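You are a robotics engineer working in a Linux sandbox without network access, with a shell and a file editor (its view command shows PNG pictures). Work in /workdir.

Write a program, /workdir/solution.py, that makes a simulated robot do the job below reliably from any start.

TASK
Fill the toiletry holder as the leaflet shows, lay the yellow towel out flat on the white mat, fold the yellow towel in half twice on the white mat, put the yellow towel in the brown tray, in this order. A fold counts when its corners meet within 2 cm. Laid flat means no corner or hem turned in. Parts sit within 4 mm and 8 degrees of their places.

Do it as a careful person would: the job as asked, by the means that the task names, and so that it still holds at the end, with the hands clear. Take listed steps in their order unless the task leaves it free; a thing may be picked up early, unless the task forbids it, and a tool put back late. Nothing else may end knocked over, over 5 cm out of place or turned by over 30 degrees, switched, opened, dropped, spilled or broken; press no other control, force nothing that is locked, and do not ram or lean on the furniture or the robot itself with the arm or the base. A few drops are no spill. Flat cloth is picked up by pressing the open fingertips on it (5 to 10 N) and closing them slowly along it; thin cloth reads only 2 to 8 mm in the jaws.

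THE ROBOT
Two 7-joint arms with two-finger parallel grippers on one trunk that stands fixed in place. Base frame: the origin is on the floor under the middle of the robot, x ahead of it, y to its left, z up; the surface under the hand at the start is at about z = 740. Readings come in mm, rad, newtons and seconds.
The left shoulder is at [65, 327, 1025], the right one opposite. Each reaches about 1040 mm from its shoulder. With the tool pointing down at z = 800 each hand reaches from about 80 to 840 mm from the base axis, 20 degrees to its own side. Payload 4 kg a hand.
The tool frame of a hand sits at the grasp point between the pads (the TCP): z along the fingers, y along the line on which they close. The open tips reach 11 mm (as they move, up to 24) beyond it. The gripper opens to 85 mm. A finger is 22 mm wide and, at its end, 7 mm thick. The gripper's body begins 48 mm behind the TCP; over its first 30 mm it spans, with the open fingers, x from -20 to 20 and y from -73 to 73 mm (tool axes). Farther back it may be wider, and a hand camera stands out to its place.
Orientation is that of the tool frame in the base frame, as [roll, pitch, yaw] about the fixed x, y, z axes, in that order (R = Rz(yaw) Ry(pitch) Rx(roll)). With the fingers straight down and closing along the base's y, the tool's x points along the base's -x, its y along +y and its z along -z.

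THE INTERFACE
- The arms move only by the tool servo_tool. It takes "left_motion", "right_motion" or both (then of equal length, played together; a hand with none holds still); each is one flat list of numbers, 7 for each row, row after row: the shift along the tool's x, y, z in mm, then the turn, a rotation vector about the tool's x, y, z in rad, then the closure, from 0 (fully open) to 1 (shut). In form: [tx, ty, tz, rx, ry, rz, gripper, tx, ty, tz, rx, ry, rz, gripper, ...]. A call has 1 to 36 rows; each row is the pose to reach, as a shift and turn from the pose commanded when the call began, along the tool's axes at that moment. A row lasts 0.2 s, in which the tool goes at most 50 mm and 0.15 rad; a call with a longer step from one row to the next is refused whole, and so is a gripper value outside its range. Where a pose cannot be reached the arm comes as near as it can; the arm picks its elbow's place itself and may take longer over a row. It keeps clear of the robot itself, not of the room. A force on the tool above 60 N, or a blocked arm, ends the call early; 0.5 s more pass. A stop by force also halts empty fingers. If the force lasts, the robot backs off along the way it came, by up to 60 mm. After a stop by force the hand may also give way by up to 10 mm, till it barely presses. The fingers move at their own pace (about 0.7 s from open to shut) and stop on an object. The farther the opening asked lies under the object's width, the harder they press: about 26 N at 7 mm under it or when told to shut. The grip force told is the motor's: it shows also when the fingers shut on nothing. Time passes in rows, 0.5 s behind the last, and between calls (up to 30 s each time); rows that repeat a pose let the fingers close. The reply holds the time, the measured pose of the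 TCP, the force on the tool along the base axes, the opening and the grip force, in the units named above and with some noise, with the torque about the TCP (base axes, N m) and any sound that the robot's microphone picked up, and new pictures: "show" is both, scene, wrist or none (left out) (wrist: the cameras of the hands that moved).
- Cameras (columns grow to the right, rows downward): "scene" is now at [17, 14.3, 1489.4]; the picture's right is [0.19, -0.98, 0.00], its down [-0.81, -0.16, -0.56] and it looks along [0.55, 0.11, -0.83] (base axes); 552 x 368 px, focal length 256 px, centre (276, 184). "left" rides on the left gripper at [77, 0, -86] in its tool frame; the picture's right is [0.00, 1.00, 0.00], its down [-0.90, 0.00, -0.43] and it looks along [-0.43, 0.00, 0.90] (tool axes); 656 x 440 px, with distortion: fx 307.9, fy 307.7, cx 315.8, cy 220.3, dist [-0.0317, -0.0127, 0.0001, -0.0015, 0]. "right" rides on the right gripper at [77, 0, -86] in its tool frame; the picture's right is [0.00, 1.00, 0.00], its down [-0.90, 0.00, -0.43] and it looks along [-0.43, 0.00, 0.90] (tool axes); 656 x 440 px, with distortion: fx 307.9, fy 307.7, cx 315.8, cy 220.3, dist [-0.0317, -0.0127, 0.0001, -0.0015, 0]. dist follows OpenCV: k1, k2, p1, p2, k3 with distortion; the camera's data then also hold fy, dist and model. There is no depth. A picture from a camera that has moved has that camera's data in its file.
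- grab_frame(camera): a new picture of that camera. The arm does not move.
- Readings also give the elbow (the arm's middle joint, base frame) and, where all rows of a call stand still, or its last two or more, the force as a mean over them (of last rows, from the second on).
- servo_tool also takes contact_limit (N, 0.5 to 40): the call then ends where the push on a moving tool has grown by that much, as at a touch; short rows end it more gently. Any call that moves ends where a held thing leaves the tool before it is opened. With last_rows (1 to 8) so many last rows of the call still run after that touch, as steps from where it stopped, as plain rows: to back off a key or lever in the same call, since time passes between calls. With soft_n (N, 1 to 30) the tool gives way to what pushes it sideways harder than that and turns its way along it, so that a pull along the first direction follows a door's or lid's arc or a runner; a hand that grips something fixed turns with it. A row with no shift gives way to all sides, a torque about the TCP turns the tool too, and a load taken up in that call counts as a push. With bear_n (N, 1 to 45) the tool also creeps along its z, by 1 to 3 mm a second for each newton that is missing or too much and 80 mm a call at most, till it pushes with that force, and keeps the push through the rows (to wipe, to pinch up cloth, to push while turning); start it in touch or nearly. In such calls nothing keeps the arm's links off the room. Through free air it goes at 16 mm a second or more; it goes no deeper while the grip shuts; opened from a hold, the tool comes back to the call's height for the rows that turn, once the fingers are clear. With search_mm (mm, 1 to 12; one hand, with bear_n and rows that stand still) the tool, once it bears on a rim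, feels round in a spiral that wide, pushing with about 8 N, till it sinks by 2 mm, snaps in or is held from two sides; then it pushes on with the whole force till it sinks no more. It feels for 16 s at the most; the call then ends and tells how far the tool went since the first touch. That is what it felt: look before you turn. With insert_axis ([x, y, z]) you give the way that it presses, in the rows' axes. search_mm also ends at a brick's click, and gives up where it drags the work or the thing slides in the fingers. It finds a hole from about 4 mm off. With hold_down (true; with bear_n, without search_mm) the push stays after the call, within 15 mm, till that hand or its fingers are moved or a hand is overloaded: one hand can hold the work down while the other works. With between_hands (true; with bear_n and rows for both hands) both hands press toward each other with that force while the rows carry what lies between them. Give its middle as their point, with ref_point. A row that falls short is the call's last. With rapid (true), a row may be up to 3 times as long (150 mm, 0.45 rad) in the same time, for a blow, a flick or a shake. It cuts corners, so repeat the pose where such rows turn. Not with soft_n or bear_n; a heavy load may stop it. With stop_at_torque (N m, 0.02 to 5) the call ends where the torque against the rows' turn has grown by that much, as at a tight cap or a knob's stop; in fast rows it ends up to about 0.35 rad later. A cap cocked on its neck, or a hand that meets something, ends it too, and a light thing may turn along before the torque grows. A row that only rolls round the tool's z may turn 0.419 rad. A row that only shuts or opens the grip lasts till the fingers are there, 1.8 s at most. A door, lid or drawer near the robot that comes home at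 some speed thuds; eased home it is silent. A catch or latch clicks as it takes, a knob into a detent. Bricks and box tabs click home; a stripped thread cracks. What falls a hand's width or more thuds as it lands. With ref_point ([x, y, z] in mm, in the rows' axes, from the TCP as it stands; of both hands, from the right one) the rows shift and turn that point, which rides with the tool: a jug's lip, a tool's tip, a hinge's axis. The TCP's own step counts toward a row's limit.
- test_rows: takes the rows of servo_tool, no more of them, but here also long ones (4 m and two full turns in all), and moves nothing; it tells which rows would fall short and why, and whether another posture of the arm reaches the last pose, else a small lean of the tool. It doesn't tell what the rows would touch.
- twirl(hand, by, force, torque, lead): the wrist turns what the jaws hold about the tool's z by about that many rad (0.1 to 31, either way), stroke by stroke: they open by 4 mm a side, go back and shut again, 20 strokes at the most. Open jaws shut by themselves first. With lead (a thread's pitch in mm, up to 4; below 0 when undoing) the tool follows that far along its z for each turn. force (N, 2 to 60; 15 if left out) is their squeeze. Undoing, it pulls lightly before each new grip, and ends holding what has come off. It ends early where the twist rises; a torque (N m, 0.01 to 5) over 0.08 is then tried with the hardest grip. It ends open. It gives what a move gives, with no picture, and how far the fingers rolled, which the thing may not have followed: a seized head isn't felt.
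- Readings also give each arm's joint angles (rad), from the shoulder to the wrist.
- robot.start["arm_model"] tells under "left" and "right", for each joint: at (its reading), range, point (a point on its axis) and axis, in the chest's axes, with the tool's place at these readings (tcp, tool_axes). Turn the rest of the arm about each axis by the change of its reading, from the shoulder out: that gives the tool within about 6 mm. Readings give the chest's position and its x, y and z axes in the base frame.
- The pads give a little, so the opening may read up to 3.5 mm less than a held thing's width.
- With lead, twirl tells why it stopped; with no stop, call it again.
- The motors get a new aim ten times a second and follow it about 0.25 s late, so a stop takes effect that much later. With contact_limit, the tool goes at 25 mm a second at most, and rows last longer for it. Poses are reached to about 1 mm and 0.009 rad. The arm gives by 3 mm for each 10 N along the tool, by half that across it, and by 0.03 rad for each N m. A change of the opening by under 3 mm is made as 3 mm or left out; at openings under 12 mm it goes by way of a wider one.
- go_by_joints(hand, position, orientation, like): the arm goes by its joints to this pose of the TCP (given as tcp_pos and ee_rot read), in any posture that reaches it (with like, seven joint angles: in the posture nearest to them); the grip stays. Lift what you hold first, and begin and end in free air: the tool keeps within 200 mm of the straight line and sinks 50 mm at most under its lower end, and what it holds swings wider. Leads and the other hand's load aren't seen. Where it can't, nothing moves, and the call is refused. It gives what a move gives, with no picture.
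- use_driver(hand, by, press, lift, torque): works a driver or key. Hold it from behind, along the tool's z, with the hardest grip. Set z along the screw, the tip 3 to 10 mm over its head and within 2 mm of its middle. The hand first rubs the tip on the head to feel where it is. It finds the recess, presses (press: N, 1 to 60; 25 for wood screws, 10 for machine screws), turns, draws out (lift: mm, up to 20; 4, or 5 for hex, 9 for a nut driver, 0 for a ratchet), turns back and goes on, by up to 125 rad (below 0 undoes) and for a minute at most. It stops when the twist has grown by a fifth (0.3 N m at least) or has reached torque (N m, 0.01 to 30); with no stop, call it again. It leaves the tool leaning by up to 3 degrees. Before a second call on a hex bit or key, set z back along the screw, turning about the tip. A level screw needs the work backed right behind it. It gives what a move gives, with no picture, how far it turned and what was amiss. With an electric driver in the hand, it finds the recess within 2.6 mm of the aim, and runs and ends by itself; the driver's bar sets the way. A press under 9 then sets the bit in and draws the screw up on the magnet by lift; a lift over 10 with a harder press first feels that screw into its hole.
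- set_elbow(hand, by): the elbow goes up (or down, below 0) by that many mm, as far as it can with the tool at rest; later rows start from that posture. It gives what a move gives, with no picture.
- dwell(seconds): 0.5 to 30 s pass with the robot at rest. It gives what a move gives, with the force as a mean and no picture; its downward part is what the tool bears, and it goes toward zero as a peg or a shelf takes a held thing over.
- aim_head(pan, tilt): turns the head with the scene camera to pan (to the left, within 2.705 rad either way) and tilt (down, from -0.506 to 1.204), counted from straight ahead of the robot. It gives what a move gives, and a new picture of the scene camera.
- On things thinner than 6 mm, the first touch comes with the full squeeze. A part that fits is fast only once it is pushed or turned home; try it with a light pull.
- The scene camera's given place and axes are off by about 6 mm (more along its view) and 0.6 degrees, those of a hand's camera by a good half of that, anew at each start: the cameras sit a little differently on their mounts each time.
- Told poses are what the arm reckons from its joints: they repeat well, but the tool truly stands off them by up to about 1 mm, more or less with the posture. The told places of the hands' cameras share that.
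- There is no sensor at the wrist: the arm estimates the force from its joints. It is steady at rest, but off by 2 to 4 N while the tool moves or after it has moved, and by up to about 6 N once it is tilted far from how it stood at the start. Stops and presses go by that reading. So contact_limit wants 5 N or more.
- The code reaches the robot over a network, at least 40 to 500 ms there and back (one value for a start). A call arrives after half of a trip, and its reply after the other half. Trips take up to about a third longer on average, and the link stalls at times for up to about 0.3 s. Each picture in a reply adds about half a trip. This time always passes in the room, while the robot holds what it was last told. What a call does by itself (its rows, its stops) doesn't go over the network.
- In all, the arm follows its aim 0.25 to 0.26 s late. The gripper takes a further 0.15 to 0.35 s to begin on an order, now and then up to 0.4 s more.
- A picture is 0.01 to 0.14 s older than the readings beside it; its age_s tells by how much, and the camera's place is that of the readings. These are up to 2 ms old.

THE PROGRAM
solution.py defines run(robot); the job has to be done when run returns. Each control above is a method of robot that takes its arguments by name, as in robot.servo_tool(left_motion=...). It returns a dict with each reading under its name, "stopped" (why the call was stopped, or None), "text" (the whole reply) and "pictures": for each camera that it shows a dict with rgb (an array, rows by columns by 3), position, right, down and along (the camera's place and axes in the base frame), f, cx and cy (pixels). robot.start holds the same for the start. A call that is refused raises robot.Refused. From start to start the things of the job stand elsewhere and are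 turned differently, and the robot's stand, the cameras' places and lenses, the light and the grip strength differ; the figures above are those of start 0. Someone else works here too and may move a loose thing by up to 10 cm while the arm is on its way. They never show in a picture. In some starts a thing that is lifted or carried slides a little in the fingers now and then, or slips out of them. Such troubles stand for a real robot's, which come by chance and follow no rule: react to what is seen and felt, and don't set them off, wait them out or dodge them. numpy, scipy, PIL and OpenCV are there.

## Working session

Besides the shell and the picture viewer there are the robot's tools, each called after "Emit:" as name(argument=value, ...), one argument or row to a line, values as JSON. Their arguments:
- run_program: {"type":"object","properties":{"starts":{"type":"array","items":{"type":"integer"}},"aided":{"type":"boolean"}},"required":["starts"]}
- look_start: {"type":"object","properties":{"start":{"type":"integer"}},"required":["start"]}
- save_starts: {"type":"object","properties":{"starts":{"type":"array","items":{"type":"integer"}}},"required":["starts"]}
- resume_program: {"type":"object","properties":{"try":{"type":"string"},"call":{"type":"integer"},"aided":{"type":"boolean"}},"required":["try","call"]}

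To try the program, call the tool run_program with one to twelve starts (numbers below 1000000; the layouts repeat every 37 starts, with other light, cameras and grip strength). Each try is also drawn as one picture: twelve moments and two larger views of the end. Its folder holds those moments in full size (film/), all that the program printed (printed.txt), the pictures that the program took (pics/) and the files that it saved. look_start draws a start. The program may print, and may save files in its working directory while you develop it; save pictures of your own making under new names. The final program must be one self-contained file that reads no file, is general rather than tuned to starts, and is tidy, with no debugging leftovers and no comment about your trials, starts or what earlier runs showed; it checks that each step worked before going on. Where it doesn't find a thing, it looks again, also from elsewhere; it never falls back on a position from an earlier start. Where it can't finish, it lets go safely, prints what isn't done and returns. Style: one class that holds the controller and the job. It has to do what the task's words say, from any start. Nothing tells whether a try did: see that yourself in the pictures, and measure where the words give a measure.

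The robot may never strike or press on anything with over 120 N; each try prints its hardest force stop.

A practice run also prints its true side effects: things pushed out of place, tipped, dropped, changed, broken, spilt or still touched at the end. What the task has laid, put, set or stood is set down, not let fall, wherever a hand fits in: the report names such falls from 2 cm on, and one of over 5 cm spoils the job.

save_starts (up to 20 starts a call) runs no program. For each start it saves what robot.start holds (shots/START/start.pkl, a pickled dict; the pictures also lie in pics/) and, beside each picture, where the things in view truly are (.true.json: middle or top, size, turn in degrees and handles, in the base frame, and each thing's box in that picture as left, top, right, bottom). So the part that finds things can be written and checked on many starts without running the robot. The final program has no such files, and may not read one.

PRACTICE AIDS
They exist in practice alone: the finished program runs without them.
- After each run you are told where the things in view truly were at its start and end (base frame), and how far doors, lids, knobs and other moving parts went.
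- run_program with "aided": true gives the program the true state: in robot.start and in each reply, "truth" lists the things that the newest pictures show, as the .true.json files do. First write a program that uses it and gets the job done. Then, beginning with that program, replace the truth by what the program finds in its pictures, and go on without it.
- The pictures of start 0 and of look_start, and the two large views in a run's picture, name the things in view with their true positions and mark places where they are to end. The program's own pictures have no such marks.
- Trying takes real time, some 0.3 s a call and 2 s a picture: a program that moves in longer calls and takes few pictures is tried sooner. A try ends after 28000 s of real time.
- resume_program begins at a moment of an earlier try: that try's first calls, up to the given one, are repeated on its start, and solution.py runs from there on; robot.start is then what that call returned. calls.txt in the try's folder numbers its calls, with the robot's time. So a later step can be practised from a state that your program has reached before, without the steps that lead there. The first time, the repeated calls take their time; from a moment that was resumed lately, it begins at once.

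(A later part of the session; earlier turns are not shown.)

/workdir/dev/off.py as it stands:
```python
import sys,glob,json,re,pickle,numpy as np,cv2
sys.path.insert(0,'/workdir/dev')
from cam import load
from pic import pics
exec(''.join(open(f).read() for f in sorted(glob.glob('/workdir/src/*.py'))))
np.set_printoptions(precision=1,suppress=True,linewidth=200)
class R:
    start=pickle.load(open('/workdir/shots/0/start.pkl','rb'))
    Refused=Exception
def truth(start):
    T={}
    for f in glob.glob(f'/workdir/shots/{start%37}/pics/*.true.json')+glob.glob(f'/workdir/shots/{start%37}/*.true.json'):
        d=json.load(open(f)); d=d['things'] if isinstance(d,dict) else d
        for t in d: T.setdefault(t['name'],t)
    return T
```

```bash
cd /workdir && cat src/c_vision.py
```

```text
    # ---------------------------------------------------------------- cameras

    def look(self, camera):
        reply = self.robot.grab_frame(camera=camera)
        self.state.update(reply)
        return self.view_of(camera, reply["pictures"][camera])

    def view_of(self, camera, picture):
        """A picture in white light, with its camera's data."""
        dist = picture.get("dist")
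        view = {"camera": camera, "origin": np.array(picture["position"], float),
                "axes": np.array([picture[k] for k in ("right", "down", "along")], float).T,
                "focal": np.array([picture["f"], picture.get("fy") or picture["f"]], float),
                "centre": np.array([picture["cx"], picture["cy"]], float),
                "dist": np.zeros(5) if dist is None else np.array(dist, float)}
        rgb = cv2.GaussianBlur(np.asarray(picture["rgb"], np.float32) / 255, (0, 0), 0.6)
        if camera not in self.gain:
            table = self.from_above(view, rgb, (650, 50), 600, TABLE, 8).reshape(-1, 3)
            table = table[table[:, 1] > 0.24]
            redness = table[:, 0] / table[:, 1]
            self.gain[camera] = TABLE_RGB / np.median(table[redness < np.percentile(redness, 8) + 0.05], axis=0)
        view["rgb"] = (rgb * self.gain[camera]).astype(np.float32)
        view["hsv"] = cv2.cvtColor(view["rgb"], cv2.COLOR_RGB2HSV)
        return view

    def lens(self, view, mount=None):
        """The camera's place and axes, corrected for how it sits on its mount."""
        mount = self.mount[view["camera"]] if mount is None else mount
        return view["origin"] + view["axes"] @ mount[:3], view["axes"] @ turn(mount[3:])

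    def project(self, view, points, mount=None):
        origin, axes = self.lens(view, mount)
        local = (points - origin) @ axes
        x, y = np.moveaxis(local[..., :2] / np.maximum(local[..., 2:], 1e-3), -1, 0).clip(-1.6, 1.6)
        k1, k2, p1, p2, k3 = view["dist"]
        r = np.minimum(x * x + y * y, 2.0)
        radial = 1 + r * (k1 + r * (k2 + r * k3))
        return view["centre"] + view["focal"] * np.stack(
            [x * radial + 2 * p1 * x * y + p2 * (r + 2 * x * x), y * radial + p1 * (r + 2 * y * y) + 2 * p2 * x * y], -1)

    def onto(self, view, pixel, z):
        """Where the ray through a pixel meets the level z."""
        origin, axes = self.lens(view)
        flat = ((np.asarray(pixel, float) - view["centre"]) / view["focal"]).reshape(1, 1, 2)
        ray = axes @ np.append(cv2.undistortPoints(flat, np.eye(3), view["dist"]), 1)
        return origin + ray * (z - origin[2]) / min(ray[2], -1e-3)

    @staticmethod
    def sample(image, pixels, outside=0.0):
        return cv2.remap(np.asarray(image, np.float32), pixels.astype(np.float32), None, cv2.INTER_LINEAR,
                         borderMode=cv2.BORDER_CONSTANT, borderValue=(outside,) * 3)

    def from_above(self, view, image, middle, half, z, scale, outside=0.0):
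        """The image laid on the level z; columns run along x and rows along y."""
        steps = np.arange(-round(half / scale), round(half / scale) + 1) * scale
        x, y = np.meshgrid(middle[0] + steps, middle[1] + steps)
        return self.sample(image, self.project(view, np.stack([x, y, np.full_like(x, z, float)], -1)), outside)

    @staticmethod
    def mask(view, name):
        hue, tolerance, pale, strong, dark = COLOURS[name]
        h, s, v = np.moveaxis(view["hsv"], -1, 0)
        mask = (abs(wrap(h - hue)) <= tolerance) & (s >= pale) & (s <= strong) & (v >= dark)
        if name == "orange":
            mask |= (abs(h - 29) <= 4) & (s > 0.5) & (v >= dark)  # yellower where the light falls on it
        if name == "holder" and mask.any():
            mask &= v > 0.66 * np.percentile(v[mask], 80)  # its recesses are darker
        return mask

    @staticmethod
    def likeness(view, name):
        """An image that drops at the outline of the named thing."""
        rgb = view["rgb"]
        if name == "mat":
            return rgb[..., 0] / 2
        chroma = rgb.max(-1) - rgb.min(-1)
        off = np.radians(abs(wrap(view["hsv"][..., 0] - COLOURS[name][0])))
        if name in ("holder", "towel", "tray"):
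            return chroma * np.cos(off)
        return np.maximum(chroma * (np.cos(off) - 1.5 * np.sin(off)), -0.02)

    # ---------------------------------------------------------------- finding rigid things

    @staticmethod
    def rests(name):
        """For each side that a thing can lie on, the upright one first, the turns that it can have."""
        half, full = range(0, 180, 10), range(0, 360, 12)
        sides = {"soap": [((0, 0, 0), half), ((90, 0, 0), half), ((0, 90, 0), half)],
                 "holder": [((0, 0, 0), range(0, 360, 4))], "tray": [((0, 0, 0), range(-45, 45, 4))],
                 "mat": [((0, 0, 0), range(-12, 13, 3))]}.get(name, [((0, 0, 0), [0]), ((0, 90, 0), full)])
        return [[turn(yaw * UP) @ turn(side) for yaw in yaws] for side, yaws in sides]

    @staticmethod
    def recess(name):
        """The rim of a part's recess, in the holder's frame."""
        if name == "soap":
            rim = np.array([[26, 11, 0], [-26, 11, 0], [-26, -11, 0], [26, -11, 0]])
        else:
            rim = ring(17, 0)
        return rim + [*LEAFLET[name], HOLDER_SIZE[2] / 2]

    def spot(self, view, name, rests, near, within):
        """The place and turn at which the thing's silhouette best covers its colour, or None."""
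        mask = self.mask(view, name)
        blobs = cv2.morphologyEx(mask.astype(np.uint8), cv2.MORPH_CLOSE, np.ones((5, 5)))
        _, _, stats, middles = cv2.connectedComponentsWithStats(blobs)
        hidden = (view["hsv"][..., 2] < 0.22) & (view["hsv"][..., 1] < 0.25)
        for other in LEAFLET:
            hidden |= self.mask(view, other)
        evidence = np.where(hidden & ~mask, 0.3, mask)
        cloud = np.vstack(self.shapes[name])
        size = np.linalg.norm(cloud, axis=1).max()
        origin = self.lens(view)[0]
        best, tried = (0.3, None), 0
        for i in np.argsort(-stats[1:, cv2.CC_STAT_AREA])[:12] + 1:
            guess = self.onto(view, middles[i], TABLE + min(cloud[:, 2].max(), 40))
            area = stats[i, cv2.CC_STAT_AREA] * (np.linalg.norm(guess - origin) / view["focal"][0]) ** 2
            astray = near is not None and np.linalg.norm(guess[:2] - near[:2]) > within
            if astray or not (280 < guess[0] < 1050 and abs(guess[1]) < 850) or area < 0.08 * size ** 2:
                continue
            scale = max(size / 45, 1.5)
            shown = self.from_above(view, evidence, guess, 3 * size, guess[2], scale, 0.3)
            for rest in rests:
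                place = np.append(guess[:2], TABLE - (cloud @ rest.T)[:, 2].min())
                stencil = self.stencil(name, place, rest, origin, guess[2], scale, round(2 * size / scale))
                _, score, _, at = cv2.minMaxLoc(cv2.matchTemplate(shown, stencil, cv2.TM_CCORR))
                if score > best[0]:
                    shift = (np.array(at) - (len(shown) - len(stencil)) / 2) * scale
                    best = (score, {"place": place + [*shift, 0], "turn": rest, "score": score,
                                    "covered": score * np.sum(stencil > 0)})
            tried += 1
            if tried == 4:
                break
        return best[1]

    def stencil(self, name, place, rest, origin, z, scale, half):
        """Weights for a thing's shadow on the level z, cast from the camera: plus inside, minus around."""
        def fill(points, value):
            rays = place + points @ rest.T - origin
            shadow = (origin + rays * (z - origin[2]) / rays[:, 2:])[:, :2]
            corners = np.round(((shadow - place[:2]) / scale + half) * 8).astype(np.int32)
            cv2.fillConvexPoly(inside, cv2.convexHull(corners), value, shift=3)

        inside = np.zeros((2 * half + 1, 2 * half + 1), np.uint8)
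        for part in self.shapes[name]:
            fill(part[part[:, 2] > 0] if name == "holder" else part, 1)
        around = cv2.dilate(inside, np.ones((9, 9)))
        if name == "holder":
            for part in LEAFLET:
                fill(self.recess(part), 0)
        around -= inside
        if name in BOTTLES and rest[2, 2] < 0.7:
            fill(np.vstack([ring(16, -LABEL / 2), ring(16, LABEL / 2)]), 0)
        return (inside / max(inside.sum(), 1) - around / max(around.sum(), 1)).astype(np.float32)

    def outline(self, view, name, place, rest):
        """Points of the thing, in its own frame, that lie on its outline, with the outline's outward normals."""
        def trace(cloud, sign=1):
            pixels = self.project(view, place + cloud @ rest.T)
            hull = cv2.convexHull(pixels.astype(np.float32), returnPoints=False).ravel()
            for a, b in zip(hull, np.roll(hull, -1)):
                side = pixels[b] - pixels[a]
                count = int(min(np.linalg.norm(side), 600) / 3) + 1
                for t in (np.arange(count) + 0.5) / count:
                    points.append(cloud[a] + t * (cloud[b] - cloud[a]))
                    normals.append(-sign * unit(across(side)))
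            return pixels[hull].astype(np.float32)

        points, normals = [], []
        hulls = [trace(part) for part in self.shapes[name]]
        pixels = self.project(view, place + np.array(points) @ rest.T)
        keep = [all(cv2.pointPolygonTest(hull, tuple(p), True) < 0.5 for hull in hulls) for p in pixels]
        if name == "holder":
            for part in LEAFLET:
                if part not in self.filled:
                    trace(self.recess(part), -1)
        points, normals = np.array(points), np.array(normals)
        keep = np.append(keep, np.ones(len(points) - len(keep), bool))
        if name in BOTTLES:  # the glossy foot of a standing bottle mirrors the table
            keep &= points[:, 2] > -30 if rest[2, 2] > 0.7 else abs(points[:, 2]) > LABEL / 2
        keep &= ~self.hidden(view, name, place + points @ rest.T)
        return points[keep], normals[keep]

    def hidden(self, view, name, points):
        """Which points lie outside the picture, behind the fingers, or behind a part other than the named one."""
        pixels, origin = self.project(view, points), self.lens(view)[0]
        _, saturation, value = self.sample(view["hsv"], pixels[None])[0].T
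        hidden = (value < 0.2) | ((value < 0.34) & (saturation < 0.15))
        for other, part in self.seen.items():
            if other in LEAFLET and other != name:
                cloud = part["place"] + np.vstack(self.shapes[other]) @ part["turn"].T
                hull = cv2.convexHull(self.project(view, cloud).astype(np.float32))
                behind = np.linalg.norm(points - origin, axis=1) > np.linalg.norm(part["place"] - origin) - 15
                hidden[behind] |= np.array([cv2.pointPolygonTest(hull, tuple(p), True) > -2 for p in pixels[behind]], bool)
        return hidden

    def edges(self, view, name, pixels, normals, reach):
        """For each pixel: how far along its normal the thing's edge lies, and how clear it is (0 to 1)."""
        steps = np.arange(-reach - 1, reach + 1.1, 0.5)
        rays = pixels[:, None] + steps[:, None] * normals[:, None]
        profile = self.sample(self.likeness(view, name), rays, np.nan)
        drop = np.nan_to_num(profile[:, :-4] - profile[:, 4:])
        rows, k = np.arange(len(drop)), drop[:, 1:-1].argmax(1) + 1
        before, peak, after = drop[rows, k - 1], drop[rows, k], drop[rows, k + 1]
        offset = steps[k + 2] + np.clip(0.25 * (after - before) / np.maximum(2 * peak - before - after, 1e-6), -0.5, 0.5)
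        within = self.sample(self.mask(view, name), (pixels + (offset - 3)[:, None] * normals)[None])[0] > 0.5
        beyond = self.sample(view["hsv"], (pixels + (offset + 3)[:, None] * normals)[None])[0]
        finger = (beyond[:, 2] < 0.27) & (beyond[:, 1] < 0.18)
        clear = within & ~finger & (peak >= np.maximum(before, after)) & (peak > 0.015)
        return offset, clear * np.minimum(peak / 0.06, 1)

    def fit(self, views, name, thing, loose=(20, 20, 0.3, 0.1, 0.1, 10), reaches=(7, 4, 2.5, 2.5), axes=np.eye(3),
            calibrate=False):
        """Lay the thing's outline on the edges in the views.

        loose tells how far it may shift along and turn about the axes. With calibrate, the camera's
        seat on its mount is fitted too.
        """
        camera = views[0]["camera"]
        spread = np.array([*loose, 0.5] + ([3, 3, 5, 0.4, 0.4, 0.4] if calibrate else []), float)

        def unpack(x):
            change = x * spread
            return (thing["place"] + axes @ change[:3], turn(axes @ change[3:6]) @ thing["turn"], change[6],
                    change[7:] if calibrate else None)

        def gaps(x):
            place, rest, swell, mount = unpack(x)
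            return np.concatenate([
                weight * (((self.project(view, place + points @ rest.T, mount) - goal) * normals).sum(1) + swell)
                for view, points, normals, goal, weight in marks])

        def misfit(x):
            gap = gaps(x)
            return np.append(2.5 * x, np.sign(gap) * tolerance * np.sqrt(np.log1p((gap / tolerance) ** 2)))

        x = np.zeros(len(spread))
        x[7:] = self.mount[camera][:len(x) - 7] / spread[7:]
        for reach in reaches:
            place, rest = unpack(x)[:2]
            marks, total, tolerance = [], 0, max(reach / 3, 0.8)
            for view in views:
                points, normals = self.outline(view, name, place, rest)
                if len(points):
                    pixels = self.project(view, place + points @ rest.T)
                    offset, weight = self.edges(view, name, pixels, normals, reach)
                    goal, good = pixels + offset[:, None] * normals, weight > 0
                    marks.append((view, points[good], normals[good], goal[good], weight[good]))
                    total += len(points)
            if total < 8:
                return dict(thing, support=0)
            x = least_squares(misfit, x, max_nfev=15).x
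            if calibrate:
                self.mount[camera] = unpack(x)[3]
        place, rest = unpack(x)[:2]
        return dict(thing, place=place, turn=rest, support=(abs(gaps(x)) < 1).sum() / total)

    def grounded(self, name, thing):
        """The thing with its lowest point on the table."""
        lowest = (np.vstack(self.shapes[name]) @ thing["turn"].T)[:, 2].min()
        return dict(thing, place=np.append(thing["place"][:2], TABLE - lowest))

    def find(self, view, name, near=None, within=170):
        """The thing's place and turn as one view shows them, or None."""
        options = []
        for side, rests in enumerate(self.rests(name)):
            guess = self.spot(view, name, rests, near, within)
            if guess is None:
                continue
            thing = self.fit([view], name, guess)
            if name in LEAFLET and near is not None and thing["support"] < 0.5 and guess["score"] > 0.55:
                propped = self.fit([view], name, guess, (20, 20, 20, 10, 10, 10), (12, 7, 4, 2.5))
                if propped["support"] > thing["support"] + 0.25:
                    thing = propped
            options.append(dict(thing, merit=thing["score"] + thing["support"] - 0.2 * (side > 0)))
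        return max((thing for thing in options if thing["merit"] > 0.75), default=None,
                   key=lambda thing: thing["merit"] + 0.5 * np.log(thing["covered"]))
```

```bash
cd /workdir && cat src/d_holder.py; cat dev/sum.sh dev/gaps.py dev/ort.py dev/pic.py dev/x_tow.py dev/lg.sh
```

```text
    # ---------------------------------------------------------------- looking around

    def make_room(self, hand):
        """Park the other hand."""
        other = HANDS[hand == "left"]
        side = 1 if other == "left" else -1
        park = np.array([430, 480 * side, 1030, 90 * side, 0, 0, self.opening[other]], float)
        if np.linalg.norm(self.pose(other)[:3] - park[:3]) > 20:
            self.travel(other, park)

    def search(self, names):
        """Look over the table from one place after another until all the named things are seen."""
        for name in names:
            self.seen.pop(name, None)
        for hand, x, y, yaw in (("left", 560, 460, 90), ("left", 520, 600, 60), ("left", 600, 280, 90),
                                ("left", 430, 380, 0), ("left", 700, 450, 20), ("left", 560, 120, 45),
                                ("left", 480, 720, 90), ("right", 560, -150, -60), ("right", 560, -420, -60)):
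            self.make_room(hand)
            self.travel(hand, self.within_reach(hand, np.array([x, y, 1090, yaw, 0, 0, self.opening[hand]], float)))
            view = self.look(hand)
            for name in names:
                known = self.seen.get(name, {"merit": 1.05})["merit"]
                thing = known < 1.5 and self.find(view, name)
                if thing and thing["merit"] > known:
                    self.seen[name] = thing
            if all(name in self.seen for name in names):
                return
        raise Setback("not found: " + ", ".join(name for name in names if name not in self.seen))

    def inspect(self, name, stance):
        """Look at a thing from right above it, following it if it has been moved. Returns the view."""
        for _ in range(5):
            if name not in self.seen:
                self.search([name])
            place = self.seen[name]["place"]
            pose = stance(self.seen[name])
            self.travel("left", self.within_reach("left", self.changed(
                self.over("left", place, 1010, pose[3], pose[4:6]), opening=pose[6])))
            view = self.look("left")
            thing = self.find(view, name, place)
            if thing is None:
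                del self.seen[name]
                continue
            self.seen[name] = thing
            if np.linalg.norm(thing["place"][:2] - place[:2]) < 30:
                return view
        raise Setback(f"lost sight of the {name}")

    def calibrate(self, hand, name):
        """Learn how a hand's camera sits, and just where a thing is, by rolling the hand above it."""
        for _ in range(3):
            if name not in self.seen:
                self.search([name])
            self.make_room(hand)
            place = self.seen.pop(name)["place"]
            views = []
            for roll in (-90, 0, 90):
                yaw = bearing(place - SHOULDER[hand]) + roll
                self.travel(hand, self.within_reach(hand, np.array([*place[:2], 880, yaw, 0, 0, FULL_OPENING])), 880)
                views.append(self.look(hand))
            sights = [sight for sight in (self.find(view, name, place) for view in views) if sight]
            if len(sights) > 1:
                self.seen[name] = thing = sights[-1]
                if np.ptp([sight["place"] for sight in sights], axis=0).max() < 25:
                    for reaches in ((20, 12, 6), (6, 3, 2.5)):
                        thing = self.fit(views, name, self.grounded(name, thing), (20, 20, 0.1, 1, 1, 10), reaches,
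                                         calibrate=True)
                    if thing["support"] > 0.6:
                        self.seen[name] = thing
                        return
                    self.mount[hand] = np.zeros(6)
        raise Setback(f"could not measure the {name}")

    # ---------------------------------------------------------------- filling the holder

    def track_holder(self, view):
        """Update the holder's place, and that of the parts in it. Tells whether it stands where it was expected."""
        holder = self.fit([view], "holder", self.seen["holder"], (3, 3, 0.1, 0.05, 0.05, 2), (5, 3, 2.5))
        if holder["support"] > 0.55:
            self.seen["holder"] = holder
            self.seen.update({name: self.seat(name) for name in self.filled})
        return holder["support"] > 0.55

    def view_holder(self):
        """Look at the holder from high above, following it if it has been moved. Returns the view."""
        for _ in range(4):
            place, lengthwise = self.seen["holder"]["place"], self.seen["holder"]["turn"][:, 0]
            self.travel("left", self.within_reach("left", self.over("left", place, 1080, 90)))
            view = self.look("left")
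            if self.track_holder(view):
                return view
            for name in self.filled:
                self.seen.pop(name, None)
            holder = self.find(view, "holder", place, 220)
            if holder is None:
                self.search(["holder"])
                holder = self.seen["holder"]
            else:
                holder = self.fit([view], "holder", holder, (5, 5, 1, 1, 1, 3), (4, 2.5))
            if self.filled and holder["turn"][:, 0] @ lengthwise < 0:
                holder["turn"] = holder["turn"] @ turn(180 * UP)
            self.seen["holder"] = self.grounded("holder", holder)
            self.seen.update({name: self.seat(name) for name in self.filled})
        raise Setback("the holder does not stay in place")

    def seat(self, name, height=-RECESS_DEPTH, roll=0):
        """A part's place and turn when its foot is this high above the rim of its recess."""
        holder = self.seen["holder"]
        middle = HOLDER_SIZE[2] / 2 + height + self.shapes[name][-1][:, 2].max()
        return {"place": holder["place"] + holder["turn"] @ [*LEAFLET[name], middle], "roll": roll,
                "turn": holder["turn"] @ turn(roll * UP)}

    def is_seated(self, view, name):
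        seat = self.seat(name)
        part = self.fit([view], name, seat, (4, 4, 1, 2, 2, 4))
        return part["support"] > 0.35 and np.linalg.norm(part["place"] - seat["place"]) < 5

    @staticmethod
    def stands(thing):
        return thing["turn"][2, 2] > 0.7

    def merit(self, pose, name):
        """How well the left hand can stand at a pose and rise from it; 0 is as good as need be."""
        reach = min(self.slack("left", self.changed(pose, lift * UP)) for lift in (0, 110))
        return min(reach, 0) * 20 + min(reach - 15, 0) * 0.1 + min(self.clearance(pose, [name]) - 6, 0)

    def grips(self, name, thing):
        """Poses that take a part, the handiest first: by its top if it stands, from its top's side if it lies."""
        place, axis = thing["place"], thing["turn"][:, 2]
        opening = 42
        if not self.stands(thing):
            body = self.shapes[name][0] @ thing["turn"].T
            opening = np.ptp(body @ unit(np.cross(axis, UP))) + 24
            floor = max(place[2] - min(np.ptp(body[:, 2]) / 2, 25), TABLE)
            options = [(np.append(place[:2] + 4 * heading(top), floor + 4 + abs(lean) / 5 + abs(aside) / 3),
                        top + skew + side, -lean * heading(top + skew) + aside * heading(top + skew + 90))
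                       for skew in (0, -22, 22) for aside in (0, -12, 12)
                       for lean in (40, 30, 50, 15, 0, -20, -35, -50) for side in (0, 180)
                       for top in bearing(axis) + np.array([0, 180] if name == "soap" else [0])]
        elif name == "soap":
            ends = [heading(bearing(thing["turn"][:, 0]) + end) for end in (0, 180)]
            options = [(place + [*(-10 * end), 8], bearing(end), lean * end)
                       for lean in (12, 20, 4, 28, -12, 36, -20, -28, -36) for end in ends]
        else:
            outward = unit((place - SHOULDER["left"])[:2])
            options = [(place + 25 * UP, yaw, (0, 0)) for yaw in (90, 120, -90)] + [
                (place + 28 * UP, bearing(outward), lean * outward) for lean in (20, 26, 32, 38, 44)]
        return [self.pose_at("left", tips, frame([0, 0, 0, yaw, *lean]), opening) for tips, yaw, lean in options]

    def carried(self, held, goal):
        """The hand's pose that brings a held part to a goal."""
        change = goal["turn"] @ held["turn"].T
        grip = held["grip"]
        return self.pose_at("left", goal["place"] + change @ (grip[:3] - held["place"]), change @ frame(grip), grip[6])

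    def resting_places(self, name, thing):
        """Ways to leave a part on a free spot of the mat: upright, or else lying with its top toward the arm."""
        others = [other["place"][:2] for key, other in self.seen.items() if key not in (name, "mat")]
        spots = [self.seen["mat"]["place"][:2] + [x, y] for x in (0, -60, 50) for y in (0, -80)]
        spot = max(spots, key=lambda spot: min(min(np.linalg.norm(spot - other) for other in others), 260))
        turns = [(turn(roll * UP), 0) for roll in range(0, 360, 20)]
        if name == "soap" and not self.stands(thing):
            turns += [(upright @ turn((180, 0, 0)), 0) for upright, _ in turns]
        if not self.stands(thing):
            home = bearing(SHOULDER["left"][:2] - spot) - bearing(thing["turn"][:, 2])
            turns += [(turn((home + off) * UP) @ thing["turn"], 25 + abs(off) / 10) for off in range(-90, 91, 30)]
        return [{"turn": rest, "cost": cost,
                 "place": self.grounded(name, {"place": spot, "turn": rest})["place"] + MAT_SIZE[2] * UP}
                for rest, cost in turns]

    def destinations(self, name, thing):
        if not self.stands(thing):
            return self.resting_places(name, thing)
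        return [self.seat(name, roll=roll) for roll in range(0, 360, 180 if name == "soap" else 20)]

    def best_goal(self, name, held, goals):
        """The goal to which the hand brings a held part best, and its merit."""
        def merit(goal):
            pose = self.changed(self.carried(held, goal), opening=held["width"] + 8)
            lean = np.linalg.norm(pose[4:6])
            backward = -pose[4:6] @ unit((pose[:3] - SHOULDER["left"])[:2])
            return (self.merit(pose, name) - goal.get("cost", 0) - abs(pose[3] - held["grip"][3]) / 200
                    - max(backward - 25, 0) - 3 * max(lean - 65, 0))

        return max(((goal, merit(goal)) for goal in goals), key=lambda option: option[1])

    def best_grip(self, name, thing):
        best, goals = (None, -np.inf), self.destinations(name, thing)
        for rank, grip in enumerate(self.grips(name, thing)):
            merit = self.merit(grip, name) * 3 - 0.15 * min(rank, 50 + rank / 4)
            if merit > best[1]:
                merit += self.best_goal(name, dict(thing, grip=grip, width=grip[6] - 21), goals)[1]
                best = max(best, (grip, merit), key=lambda option: option[1])
        if best[1] < -150:
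            raise Setback(f"the hand cannot get at the {name}")
        return best[0]

    def take(self, name):
        """Pick a part up and note how it sits in the hand."""
        above = self.inspect(name, lambda thing: self.best_grip(name, thing) if self.stands(thing)
                             else np.array([0, 0, 0, 90, 0, 0, FULL_OPENING]))
        thing = self.seen[name]
        grip = self.best_grip(name, thing)
        self.travel("left", self.changed(grip, 42 * UP), 860 if self.stands(thing) else 925)
        close = self.look("left")
        check = self.fit([close], name, thing, (5, 5, 0.3, 0.1, 0.1, 5))
        if check["support"] < 0.3 or np.linalg.norm(check["place"] - thing["place"]) > 6:
            raise Setback(f"the {name} has moved")
        thing = self.fit([above, close], name, thing, (5, 5, 1, 0.1, 0.1, 5), (3, 2.5))
        grip = min(self.grips(name, thing), key=lambda pose: np.linalg.norm(pose - grip))
        self.move({"left": [self.changed(grip, 22 * UP)]}, step=5, rest=0, contact_limit=8)
        self.follow({"left": [grip]}, step=4, contact_limit=8)
        if self.pose("left")[2] > grip[2] + 6:
            raise Setback(f"something is in the way of the {name}")
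        self.set_opening("left", 13)
        grip = self.pose("left")
        sideways = frame(grip)[:, 1]
        if not self.stands(thing):
            skew = wrap(bearing(sideways) - bearing(thing["turn"][:, 2]) - 90, 180)
        else:
            skew = wrap(bearing(sideways) - bearing(thing["turn"][:, 1]), 180) if name == "soap" else 0
        rest = turn(skew * UP) @ thing["turn"]
        pinched = self.shapes[name][-1 if self.stands(thing) else 0] @ rest.T
        if abs(self.width("left") - np.ptp(pinched[:, :2] @ unit(sideways[:2]))) > 6:
            raise Setback(f"missed the {name}")
        self.held = {"name": name, "grip": grip, "width": self.width("left"), "turn": rest,
                     "place": thing["place"] + sideways * ((grip[:3] - thing["place"]) @ sideways)}
        view = self.look("left")
        points, normals = self.outline(view, name, self.held["place"], self.held["turn"])
        pixels = self.project(view, self.held["place"] + points @ self.held["turn"].T)
        offset, weight = self.edges(view, name, pixels, normals, 6)
        ends = (weight > 0.5) & (abs(normals[:, 1]) > 0.7) & (points[:, 2] > 20)
        self.held["marks"] = ((pixels + offset[:, None] * normals)[ends], normals[ends])

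    def holds_part(self):
        return self.held is not None and self.width("left") > self.held["width"] - 5

    def check_hold(self, view):
        """Make sure that the part still sits in the fingers as it did when they closed."""
        held, now = self.held, self.pose("left")
        if not self.holds_part():
            raise Setback(f"the {held['name']} has slipped out")
        change = frame(now) @ frame(held["grip"]).T
        self.seen[held["name"]] = {"place": now[:3] + change @ (held["place"] - held["grip"][:3]),
                                   "turn": change @ held["turn"]}
        if len(held["marks"][0]) > 4:
            offset, weight = self.edges(view, held["name"], *held["marks"], 16)
            if (weight > 0.5).sum() > 2 and np.median(abs(offset[weight > 0.5])) > 3:
                raise Setback(f"the {held['name']} has slid in the fingers")

    def insert(self):
        """Carry the held part to the holder and set it into its recess."""
        def pose(height):
            return self.carried(self.held, self.seat(name, height, roll))

        def is_in():
            return self.pose("left")[2] < pose(-RECESS_DEPTH / 2)[2]

        def in_line():
            view = self.look("left")
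            self.check_hold(view)
            return self.track_holder(view)

        name = self.held["name"]
        for _ in range(4):
            roll = self.best_goal(name, self.held, self.destinations(name, self.held))[0]["roll"]
            self.travel("left", pose(85))
            if in_line():
                self.move({"left": [pose(22)]}, step=25)
                if in_line():
                    break
            del self.seen[name]
            self.view_holder()
        else:
            raise Setback("the holder does not stay in place")
        self.follow({"left": [pose(5)]}, step=4, rest=2, contact_limit=8)
        self.follow({"left": [pose(-RECESS_DEPTH - 12)]}, step=2.5, rest=0, contact_limit=7)
        down = (frame(self.pose("left")).T @ -self.seen["holder"]["turn"][:, 2]).tolist()
        for feel in ({}, {"search_mm": 6}):
            if self.holds_part() and not is_in():
                self.play({"left": [self.pose("left")] * 12}, bear_n=10, insert_axis=down, **feel)
        if not is_in():
            raise Setback(f"the {name} does not go in")
        if self.pose("left")[2] > pose(3 - RECESS_DEPTH)[2]:
            self.follow({"left": [self.changed(self.pose("left"), -14 * UP)]}, step=2.5, rest=0, contact_limit=8)
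        self.release_part()

    def release_part(self):
        self.set_opening("left", min(self.held["width"] + (8 if self.held["name"] == "soap" else 12), FULL_OPENING))
        self.held = None
        self.move({"left": [self.changed(self.pose("left"), z=885)]}, step=25)

    def set_down(self):
        """Set the held part down on the mat, upright if the grip allows."""
        name, now = self.held["name"], self.pose("left")
        self.move({"left": [self.within_reach("left", self.changed(now, z=max(now[2], 935)))]}, step=25)
        goal = self.best_goal(name, self.held, self.resting_places(name, self.held))[0]
        pose = self.carried(self.held, goal)
        self.travel("left", self.changed(pose, 30 * UP), 935)
        self.follow({"left": [self.changed(pose, -8 * UP)]}, step=2.5, rest=0, contact_limit=6)
        self.release_part()
        self.seen[name] = goal

    def free_left_hand(self):
        """After a setback: set down what is still held, and rise."""
        if self.holds_part():
            try:
                return self.set_down()
            except Setback:
                if self.holds_part():
                    raise
        self.held = None
        self.set_opening("left", min(max(self.width("left") + 8, 42), FULL_OPENING))
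        now = self.pose("left")
        self.move({"left": [self.within_reach("left", self.changed(now, z=max(now[2], 925)))]}, step=25)

    def place_part(self, name):
        for _ in range(10):
            try:
                self.take(name)
                if not self.stands(self.held):
                    self.set_down()
                    continue
                self.insert()
                self.seen[name] = self.seat(name)
                view = self.look("left")
                if not self.track_holder(view):
                    view = self.view_holder()
            except Setback as setback:
                print(f"Trying again: {setback}.")
                self.free_left_hand()
                view = self.view_holder()
            if self.is_seated(view, name):
                self.filled.append(name)
                self.seen[name] = self.seat(name)
                return
        raise Setback(f"the {name} could not be put into the holder")

    def room_on_mat(self):
        """How far to the left of the mat's middle the holder begins."""
        holder = self.seen["holder"]
        return (holder["place"] + self.shapes["holder"][0] @ holder["turn"].T - self.seen["mat"]["place"])[:, 1].min()

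    def nudge_holder(self, distance):
        """Push the holder to the left with the two fingertips, one on each side of its middle."""
        holder = self.seen["holder"]
        touches = []
        for x in (28, -28):
            line = np.array([[x, y, 0] for y in range(-120, 0)])
            inside = (abs(line @ holder["turn"]) <= np.array(HOLDER_SIZE) / 2).all(1)
            touches.append((holder["place"] + line[inside.argmax()])[:2])
        inward = across(unit(touches[0] - touches[1]))
        touch = np.array([*(np.mean(touches, 0) - 11 * inward), TABLE + 8, bearing(-inward), *(15 * inward),
                          min(np.linalg.norm(touches[0] - touches[1]), FULL_OPENING)])
        before, after = (self.changed(touch, [0, y, 0]) for y in (-16, distance))
        self.travel("left", self.changed(before, [*(-20 * inward), 70]))
        if self.track_holder(self.look("left")):
            self.move({"left": [self.changed(before, 20 * UP), before]}, step=10, rest=0, contact_limit=10)
            self.move({"left": [after]}, step=5, contact_limit=25)
            self.seen["holder"] = dict(holder, place=holder["place"] + [0, distance, 0])
            self.move({"left": [self.changed(after, [*(-15 * inward), 0]), self.changed(after, [*(-30 * inward), 110])]})

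    def clear_mat(self):
        """Shift the holder, by no more than a few centimetres, if it stands in the towel's way."""
        room = self.room_on_mat()
        goal = self.seen["holder"]["place"][1] + max(min(195 - room, 43), 125 - room)
        for _ in range(3):
            distance = goal - self.seen["holder"]["place"][1]
            if distance > 12:
                self.nudge_holder(distance)
                self.view_holder()

    def fill_holder(self):
        self.search(["holder", "mat", *LEAFLET])
        self.calibrate("left", "holder")
        cleared = False
        for _ in range(3):
            for name in LEAFLET:
                if name not in self.filled:
                    self.place_part(name)
            if not cleared:
                self.clear_mat()
                cleared = True
            view = self.view_holder()
            self.filled = [name for name in LEAFLET if self.is_seated(view, name)]
            if len(self.filled) == len(LEAFLET):
                return
        raise Setback("not all parts are in the holder")
#!/bin/bash
for f in /workdir/runs/$1*/log.txt; do echo "== $(basename $(dirname $f)) $(grep -E '^[0-9]+ ' $f | tail -1 | awk '{print $1, $NF"s"}')"; grep -E "OUT|SAY|CLEAR|Setback:|Error|Refused" $f | grep -v "raise " | sed 's/\.\([] ]\)/\1/g; s/  */ /g; s/, /,/g' | cut -c1-${2:-200}; done
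# gaps.py logs : corner offsets after each step, relative to the bottom layer
import re,sys,numpy as np
for f in sys.argv[1:]:
    T=None; out=[]
    for l in open(f):
        if 'TOWEL' in l: T=np.array(eval(l[l.index('['):l.rindex(']')+1]))
        if 'OUT' in l and T is not None:
            D=np.linalg.norm(T[:,None,:2]-T[:,:2],axis=2); g=np.sort(D[np.triu_indices(4,1)])
            if g[1]<40 and g[2]>230:
                s='F1'
                for P in (T[np.argsort(T[:,0])[:2]],T[np.argsort(T[:,0])[2:]]):
                    P=P[np.argsort(P[:,2])]; s+=' %s'%(P[1]-P[0]).tolist()
                out.append(s)
            elif g[-1]<50:
                P=T[np.argsort(T[:,2])]; out.append('F2 '+' '.join(str(p.tolist()) for p in P[1:]-P[0])+' max %.0f/%.0f'%(g[-1],np.linalg.norm(T[:,None]-T,axis=2).max()))
    print(f.split('/')[1],' | '.join(out).replace(', ',','))
# ort.py run... : orthophotos of the high views of the towel
exec(open('/workdir/dev/t8.py').read().split("if __name__")[0])
ims=[]; cols=int(sys.argv[1])
for run in sys.argv[2:]:
    run,*sel=run.split(':'); P=pics(run); L=open(f'/workdir/runs/{run}/log.txt').read().split('\n'); j=Job(R); T=None; n=None; out=[]
    m=[l for l in L if l.startswith('mount')]
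    if m: j.mount={k:np.array(v) for k,v in eval(m[0][6:]).items()}
    for c in HANDS:
        f=[f for k,f in P.items() if c in f]
        if f: j.view_of(c,load(f[0]))
    for l in L:
        if 'TOWEL' in l: T=np.array(eval(l[l.index('['):l.rindex(']')+1]))
        if re.match(r'\d+ grab_',l): n=int(l.split()[0])
        if 'OUT' in l: out.append((n,T))
    for n,T in ([out[int(k)] for k in sel[0].split(',')] if sel else out):
        c='left' if 'left' in P[n] else 'right'
        ims.append(draw(j,j.view_of(c,load(P[n])),T[:,:2].mean(0),half=200,extra=T)); cv2.putText(ims[-1],f'{run} {n}',(4,395),0,0.45,(200,0,0))
sheet(ims,cols)
import sys,re,os
def pics(run):
    ns=[(int(l.split()[0]),re.search(r"'camera': '(\w+)'",l).group(1)) for l in open(f'/workdir/runs/{run}/log.txt') if re.match(r'\d+ grab_',l)]
    fs=sorted(f for f in os.listdir(f'/workdir/runs/{run}/pics') if f.endswith('.png') and not f.startswith('000'))
    fs=fs[len(fs)-len(ns):]
    return {n:f'/workdir/runs/{run}/pics/{f}' for (n,c),f in zip(ns,fs)}
if __name__=='__main__':
    P=pics(sys.argv[1]); print(' '.join(P[int(a)] for a in sys.argv[2:]) if sys.argv[2:] else P)
TRACE=['hem_to_lift','lies_as_seen','calibrate']
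def sides(j,o):
    C=j.corners(o); log('  OUT area %.2f'%(j.area(o)/290**2),'corners',C.round().tolist(),np.linalg.norm(C-np.roll(C,-1,0),axis=1).round(),'tips',j.tips(o)[1].round())
def begin(j):
    for h in ('right','left'): j.take_posture(h)
    j.search(['holder','mat','tray',*LEAFLET][:2]+list(LEAFLET)); j.calibrate('left','holder')
    j.make_room('right'); near=j.seen['mat']['place'][:2]+[100,-330]
    j.travel('right',j.vantage('right',near,1200)); j.seen['tray']=j.find(j.look('right'),'tray',np.append(near,750),250)
    j.calibrate('right','tray'); log('SEEN',_short(j.seen))
def main(j):
    begin(j)
    for k in range(2):
        o=j.view_towel(); sides(j,o); j.spread(o)
    o=j.view_towel(); sides(j,o)
#!/bin/bash
# lg.sh run [from-pattern] : compact log
for f in /workdir/runs/$1*/log.txt; do echo "== $f"; sed -n "/${2:-CLEARED}/,\$p" $f | grep -v "^  File\|^    [a-z~^ ]*[~^]\|^    [a-z]\|^SEEN\|grab_\|^mount\|Traceback" | sed 's/servo//; s/\.0\b//g; s/, /,/g' | cut -c1-${3:-230}; done
```

```bash
cd /workdir && cat dev/t8.py | head -60; python3 dev/ort.py 5 044_start27 044_start33; dev/sum.sh 044 170
```

```text
exec(open('/workdir/dev/off.py').read())
from PIL import Image
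def draw(j,v,near,half=230,extra=(),k=1.0):
    o=j.silhouette(v,near); im=(j.from_above(v,v['rgb'],near,half,746,1/k)*300).clip(0,255).astype(np.uint8)
    px=lambda p:tuple(((np.array(p)[:2]-near[:2]+half)*k).round().astype(int).tolist())
    txt=''
    if o is not None:
        for p in o[::3]: cv2.circle(im,px(p),0,(255,0,0),-1)
        pk,q=j.tips(o)
        for i in pk: cv2.circle(im,px(o[i]),4,(0,0,255),1)
        C=j.corners(o); txt='%.2f %s'%(j.area(o)/290**2,np.linalg.norm(C-np.roll(C,-1,0),axis=1).round().astype(int).tolist())
    for p in extra: cv2.drawMarker(im,px(p),(0,0,0),0,7)
    im=np.ascontiguousarray(im.transpose(1,0,2)[::-1,::-1]); n=im.shape[0]-1
    if o is not None:
        for i,qq in zip(pk,q): a,b=px(o[i]); cv2.putText(im,'%d'%qq,(n-b+4,n-a),0,0.4,(0,0,255))
    cv2.putText(im,txt,(4,14),0,0.45,(200,0,0)); return im
def sheet(ims,cols,out='/tmp/a.png'):
    ims=list(ims)+[ims[0]*0]*(-len(ims)%cols)
    Image.fromarray(np.vstack([np.hstack(ims[i:i+cols]) for i in range(0,len(ims),cols)])).save(out)
if __name__=='__main__':
    ims=[]
    for s in (1,3,5):
        j=Job(R); j.view_of('right',load(f'/workdir/runs/027_start{s}/pics/005_right.png')); T=truth(s)['yellow towel']
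        ims.append(draw(j,j.view_of('right',load(f'/workdir/runs/027_start{s}/pics/006_right.png')),np.array(T['centre']),extra=T['own_corners']))
    for f in ('011_start0/pics/031_right.png','013_start0/pics/043_right.png','014_start0/pics/052_right.png'):
        j=Job(R); j.view_of('right',load('/workdir/start0/pics/000_right.png')); ims.append(draw(j,j.view_of('right',load('/workdir/runs/'+f)),np.array([530,150])))
    sheet(ims,3)
== 044_start0 192 932s
 CLEAR from 115 room 322
 CLEARED room 322 {[433 547.5 754.6] yaw -17.3 tilt 0.3 score 0.86 support 0.88}
 OUT from 126 area 0.43 box [164 330] fill 0.67 rel [ -91 -350] hems [162 277 135 261] tips [ 6 28 17 4 28 12 21] folds None gaps [111,116,248,265,286,340] open 0.46
 OUT from 140 area 0.95 box [291 296] fill 0.93 rel [5 5] hems [282 292 283 281] tips [3 6 5 5] folds 0 gaps [279,282,282,292,400,403] open 1.0
 OUT from 157 area 0.50 box [298 149] fill 0.95 rel [ 10 -65] hems [297 147 294 146] tips [3 9 4 5] folds 1 gaps [5,8,280,285,287,292] open 0.52
 OUT from 174 area 0.26 box [153 152] fill 0.93 rel [ 76 -58] hems [148 144 138 151] tips [10 9 17 20] folds 2 gaps [4,5,6,11,14,16] open 0.26
 OUT from 190 area 0.26 box [154 156] fill 0.91 rel [ 142 -324] hems [146 147 138 150] tips [30 31 10 23 14 33] folds 2 gaps [6,8,9,11,16,19] open 0.26
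== 044_start25 197 992s
 CLEAR from 113 room 87
 CLEARED room 130 {[464.6 329 755.6] yaw -53.5 tilt 0.9 score 0.87 support 0.80}
 OUT from 131 area 0.43 box [159 340] fill 0.67 rel [ -92 -390] hems [160 277 94 297] tips [ 5 27 15 9 31 12 22] folds None gaps [111,115,247,265,286,341] open 0.46
 OUT from 145 area 0.94 box [291 297] fill 0.91 rel [ 6 -8] hems [285 293 282 276] tips [ 3 5 63 6 9] folds 0 gaps [274,282,284,292,397,403] open 0.97
 OUT from 162 area 0.50 box [300 151] fill 0.94 rel [ 11 -75] hems [297 145 291 146] tips [ 4 9 12 11] folds 1 gaps [4,13,281,284,290,293] open 0.52
 OUT from 179 area 0.26 box [154 152] fill 0.93 rel [ 81 -70] hems [150 140 140 151] tips [33 15 5 15 19] folds 2 gaps [3,5,7,17,21,24] open 0.27
 OUT from 195 area 0.26 box [156 159] fill 0.88 rel [ 130 -335] hems [156 145 134 145] tips [15 12 6 15 22] folds 2 gaps [3,4,6,16,20,22] open 0.26
== 044_start27 299 1657s
 SAY Trying again: a move ended early: stopped in row 4 (left hand): the held thing left the tool; the commanded pose is now the measured one.
 SAY Trying again: the soap does not go in.
 CLEAR from 153 room 126
 CLEARED room 168 {[548.8 314.4 754.6] yaw -72.6 tilt 0.4 score 0.64 support 0.77}
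 OUT from 171 area 0.43 box [164 328] fill 0.67 rel [-101 -378] hems [163 275 135 261] tips [ 5 26 16 8 29 12 21] folds None gaps [111,116,247,264,286,340] open 0.45
 SAY Trying again: the towel has not come along: None.
 OUT from 186 area 0.41 box [276 179] fill 0.69 rel [ -3 -94] hems [274 110 271 65] tips [ 4 1 37 32 7] folds None gaps [102,112,193,208,277,288] open 0.43
 SAY Trying again: the towel has not come along: stopped in row 11 (right hand): the held thing left the tool; the commanded pose is now the measured one.
 OUT from 203 area 0.28 box [189 172] fill 0.73 rel [-78 -14] hems [119 167 165 147] tips [34 9 29 31] folds None gaps [85,108,109,154,169,175] open 0.29
 OUT from 220 area 0.63 box [289 234] fill 0.78 rel [ -2 -22] hems [220 191 292 242] tips [ 6 13 4 13 35] folds None gaps [159,189,244,291,301,310] open 0.66
 OUT from 235 area 0.96 box [291 305] fill 0.92 rel [ -9 -19] hems [277 293 281 290] tips [5 3 7 5] folds 0 gaps [277,279,290,291,392,412] open 1.0
 OUT from 252 area 0.51 box [300 155] fill 0.93 rel [ -8 -113] hems [282 152 298 147] tips [10 8 3 10] folds 1 gaps [7,21,275,280,282,287] open 0.54
 SAY Trying again: the towel has not come along: stopped in row 16 (left hand): the arm was blocked (hand on the other arm); the commanded pose is now the measured one.
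 OUT from 266 area 0.27 box [146 215] fill 0.74 rel [48 8] hems [140 195 113 133] tips [12 33 8 6] folds None gaps [44,62,81,83,96,124] open 0.28
 SAY Trying again: the towel has not come along: stopped in row 9 (left hand): the held thing left the tool; the commanded pose is now the measured one.
 OUT from 282 area 0.21 box [152 157] fill 0.74 rel [114 -74] hems [124 120 94 142] tips [25 39 38 15 35] folds None gaps [30,31,56,90,114,124] open 0.22
<run_path>.Setback: the towel is not done
== 044_start31 192 902s
 CLEAR from 113 room 312
 CLEARED room 312 {[420.2 450.6 754.3] yaw 88.1 tilt 0.2 score 0.87 support 0.89}
 OUT from 126 area 0.43 box [164 329] fill 0.67 rel [-108 -366] hems [162 275 134 262] tips [ 5 28 16 9 29 11 22] folds None gaps [112,115,248,266,286,341] open 0.46
 OUT from 140 area 0.95 box [293 297] fill 0.92 rel [8 6] hems [284 293 283 283] tips [2 5 3 8] folds 0 gaps [280,282,283,292,397,407] open 0.98
 OUT from 157 area 0.51 box [300 150] fill 0.95 rel [ 11 -62] hems [295 148 293 146] tips [ 3 8 11 8] folds 1 gaps [3,10,282,285,289,292] open 0.52
 OUT from 174 area 0.26 box [152 152] fill 0.95 rel [ 80 -55] hems [140 147 140 150] tips [25 6 19 16] folds 2 gaps [2,9,9,10,17,19] open 0.26
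 OUT from 190 area 0.26 box [150 158] fill 0.92 rel [ 235 -307] hems [139 157 137 141] tips [17 18 36 23 17 24] folds 2 gaps [4,6,9,16,16,23] open 0.26
== 044_start33 264 1393s
 SAY Trying again: a move ended early: stopped in row 5 (left hand): the held thing left the tool; the commanded pose is now the measured one.
 CLEAR from 126 room 193
 CLEARED room 193 {[409.2 287.5 754.1] yaw -94.5 tilt 0.1 score 0.72 support 0.91}
 OUT from 137 area 0.43 box [164 330] fill 0.67 rel [-100 -431] hems [163 275 136 262] tips [ 6 28 19 6 33 10 24] folds None gaps [111,115,247,265,286,340] open 0.46
 SAY Trying again: the towel has not come along: stopped in row 3 (right hand): the held thing left the tool; the commanded pose is now the measured one.
 OUT from 152 area 0.43 box [164 316] fill 0.69 rel [-103 -424] hems [165 266 128 263] tips [ 8 22 15 27 27 8 20] folds None gaps [104,117,245,252,290,333] open 0.46
 SAY Trying again: the towel has not come along: stopped in row 6 (right hand): the held thing left the tool; the commanded pose is now the measured one.
 OUT from 166 area 0.41 box [166 318] fill 0.65 rel [ -70 -355] hems [159 238 118 267] tips [21 32 20 17 8 28] folds None gaps [58,144,174,217,266,286] open 0.43
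 OUT from 183 area 0.78 box [279 304] fill 0.77 rel [-46 22] hems [270 287 278 216] tips [ 4 4 21 9] folds None gaps [162,261,270,276,285,412] open 0.81
 SAY Trying again: the towel has not come along: out of reach.
 OUT from 199 area 0.41 box [309 127] fill 0.88 rel [-29 -71] hems [294 113 287 114] tips [ 4 3 14 29 27] folds None gaps [83,114,279,283,288,315] open 0.44
 SAY Trying again: the towel has not come along: stopped in row 7 (right hand): the held thing left the tool; the commanded pose is now the measured one.
 OUT from 215 area 0.24 box [154 178] fill 0.73 rel [-96 -47] hems [144 113 128 179] tips [ 4 2 9 44 41 9] folds None gaps [108,115,116,133,157,209] open 0.25
 OUT from 232 area 0.71 box [277 294] fill 0.73 rel [-50 -37] hems [115 288 273 335] tips [ 3 8 10 36] folds None gaps [156,182,227,275,288,398] open 0.74
 SAY Trying again: the towel has not come along: out of reach.
 OUT from 248 area 0.47 box [311 145] fill 0.87 rel [ 0 52] hems [282 143 298 110] tips [ 3 29 17 20 6] folds 1 gaps [90,107,272,276,280,316] open 0.49
 SAY Trying again: the towel has not come along: stopped in row 6 (right hand): the held thing left the tool; the commanded pose is now the measured one.
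<run_path>.Setback: the towel is not done
== 044_start6 212 911s
 CLEAR from 126 room 123
 CLEARED room 164 {[611.6 276.6 755.7] yaw 4.2 tilt 1.5 score 0.72 support 0.90}
 OUT from 144 area 0.43 box [164 330] fill 0.67 rel [-101 -417] hems [161 276 135 262] tips [ 5 27 17 8 30 12 24] folds None gaps [111,115,248,265,286,340] open 0.46
 OUT from 160 area 0.96 box [295 298] fill 0.92 rel [-2 0] hems [285 293 286 284] tips [2 6 4 7] folds 0 gaps [282,284,285,292,401,407] open 1.0
 OUT from 177 area 0.51 box [304 149] fill 0.95 rel [ 8 -82] hems [299 145 297 148] tips [7 7 7 8] folds 1 gaps [9,10,279,286,289,296] open 0.53
 OUT from 194 area 0.27 box [158 159] fill 0.91 rel [ 76 -89] hems [152 152 144 151] tips [11 6 18 20] folds 2 gaps [4,8,20,22,28,30] open 0.28
 OUT from 210 area 0.26 box [155 160] fill 0.89 rel [ 185 -329] hems [157 159 139 140] tips [ 6 6 20 12] folds 2 gaps [6,11,14,19,20,25] open 0.26
```

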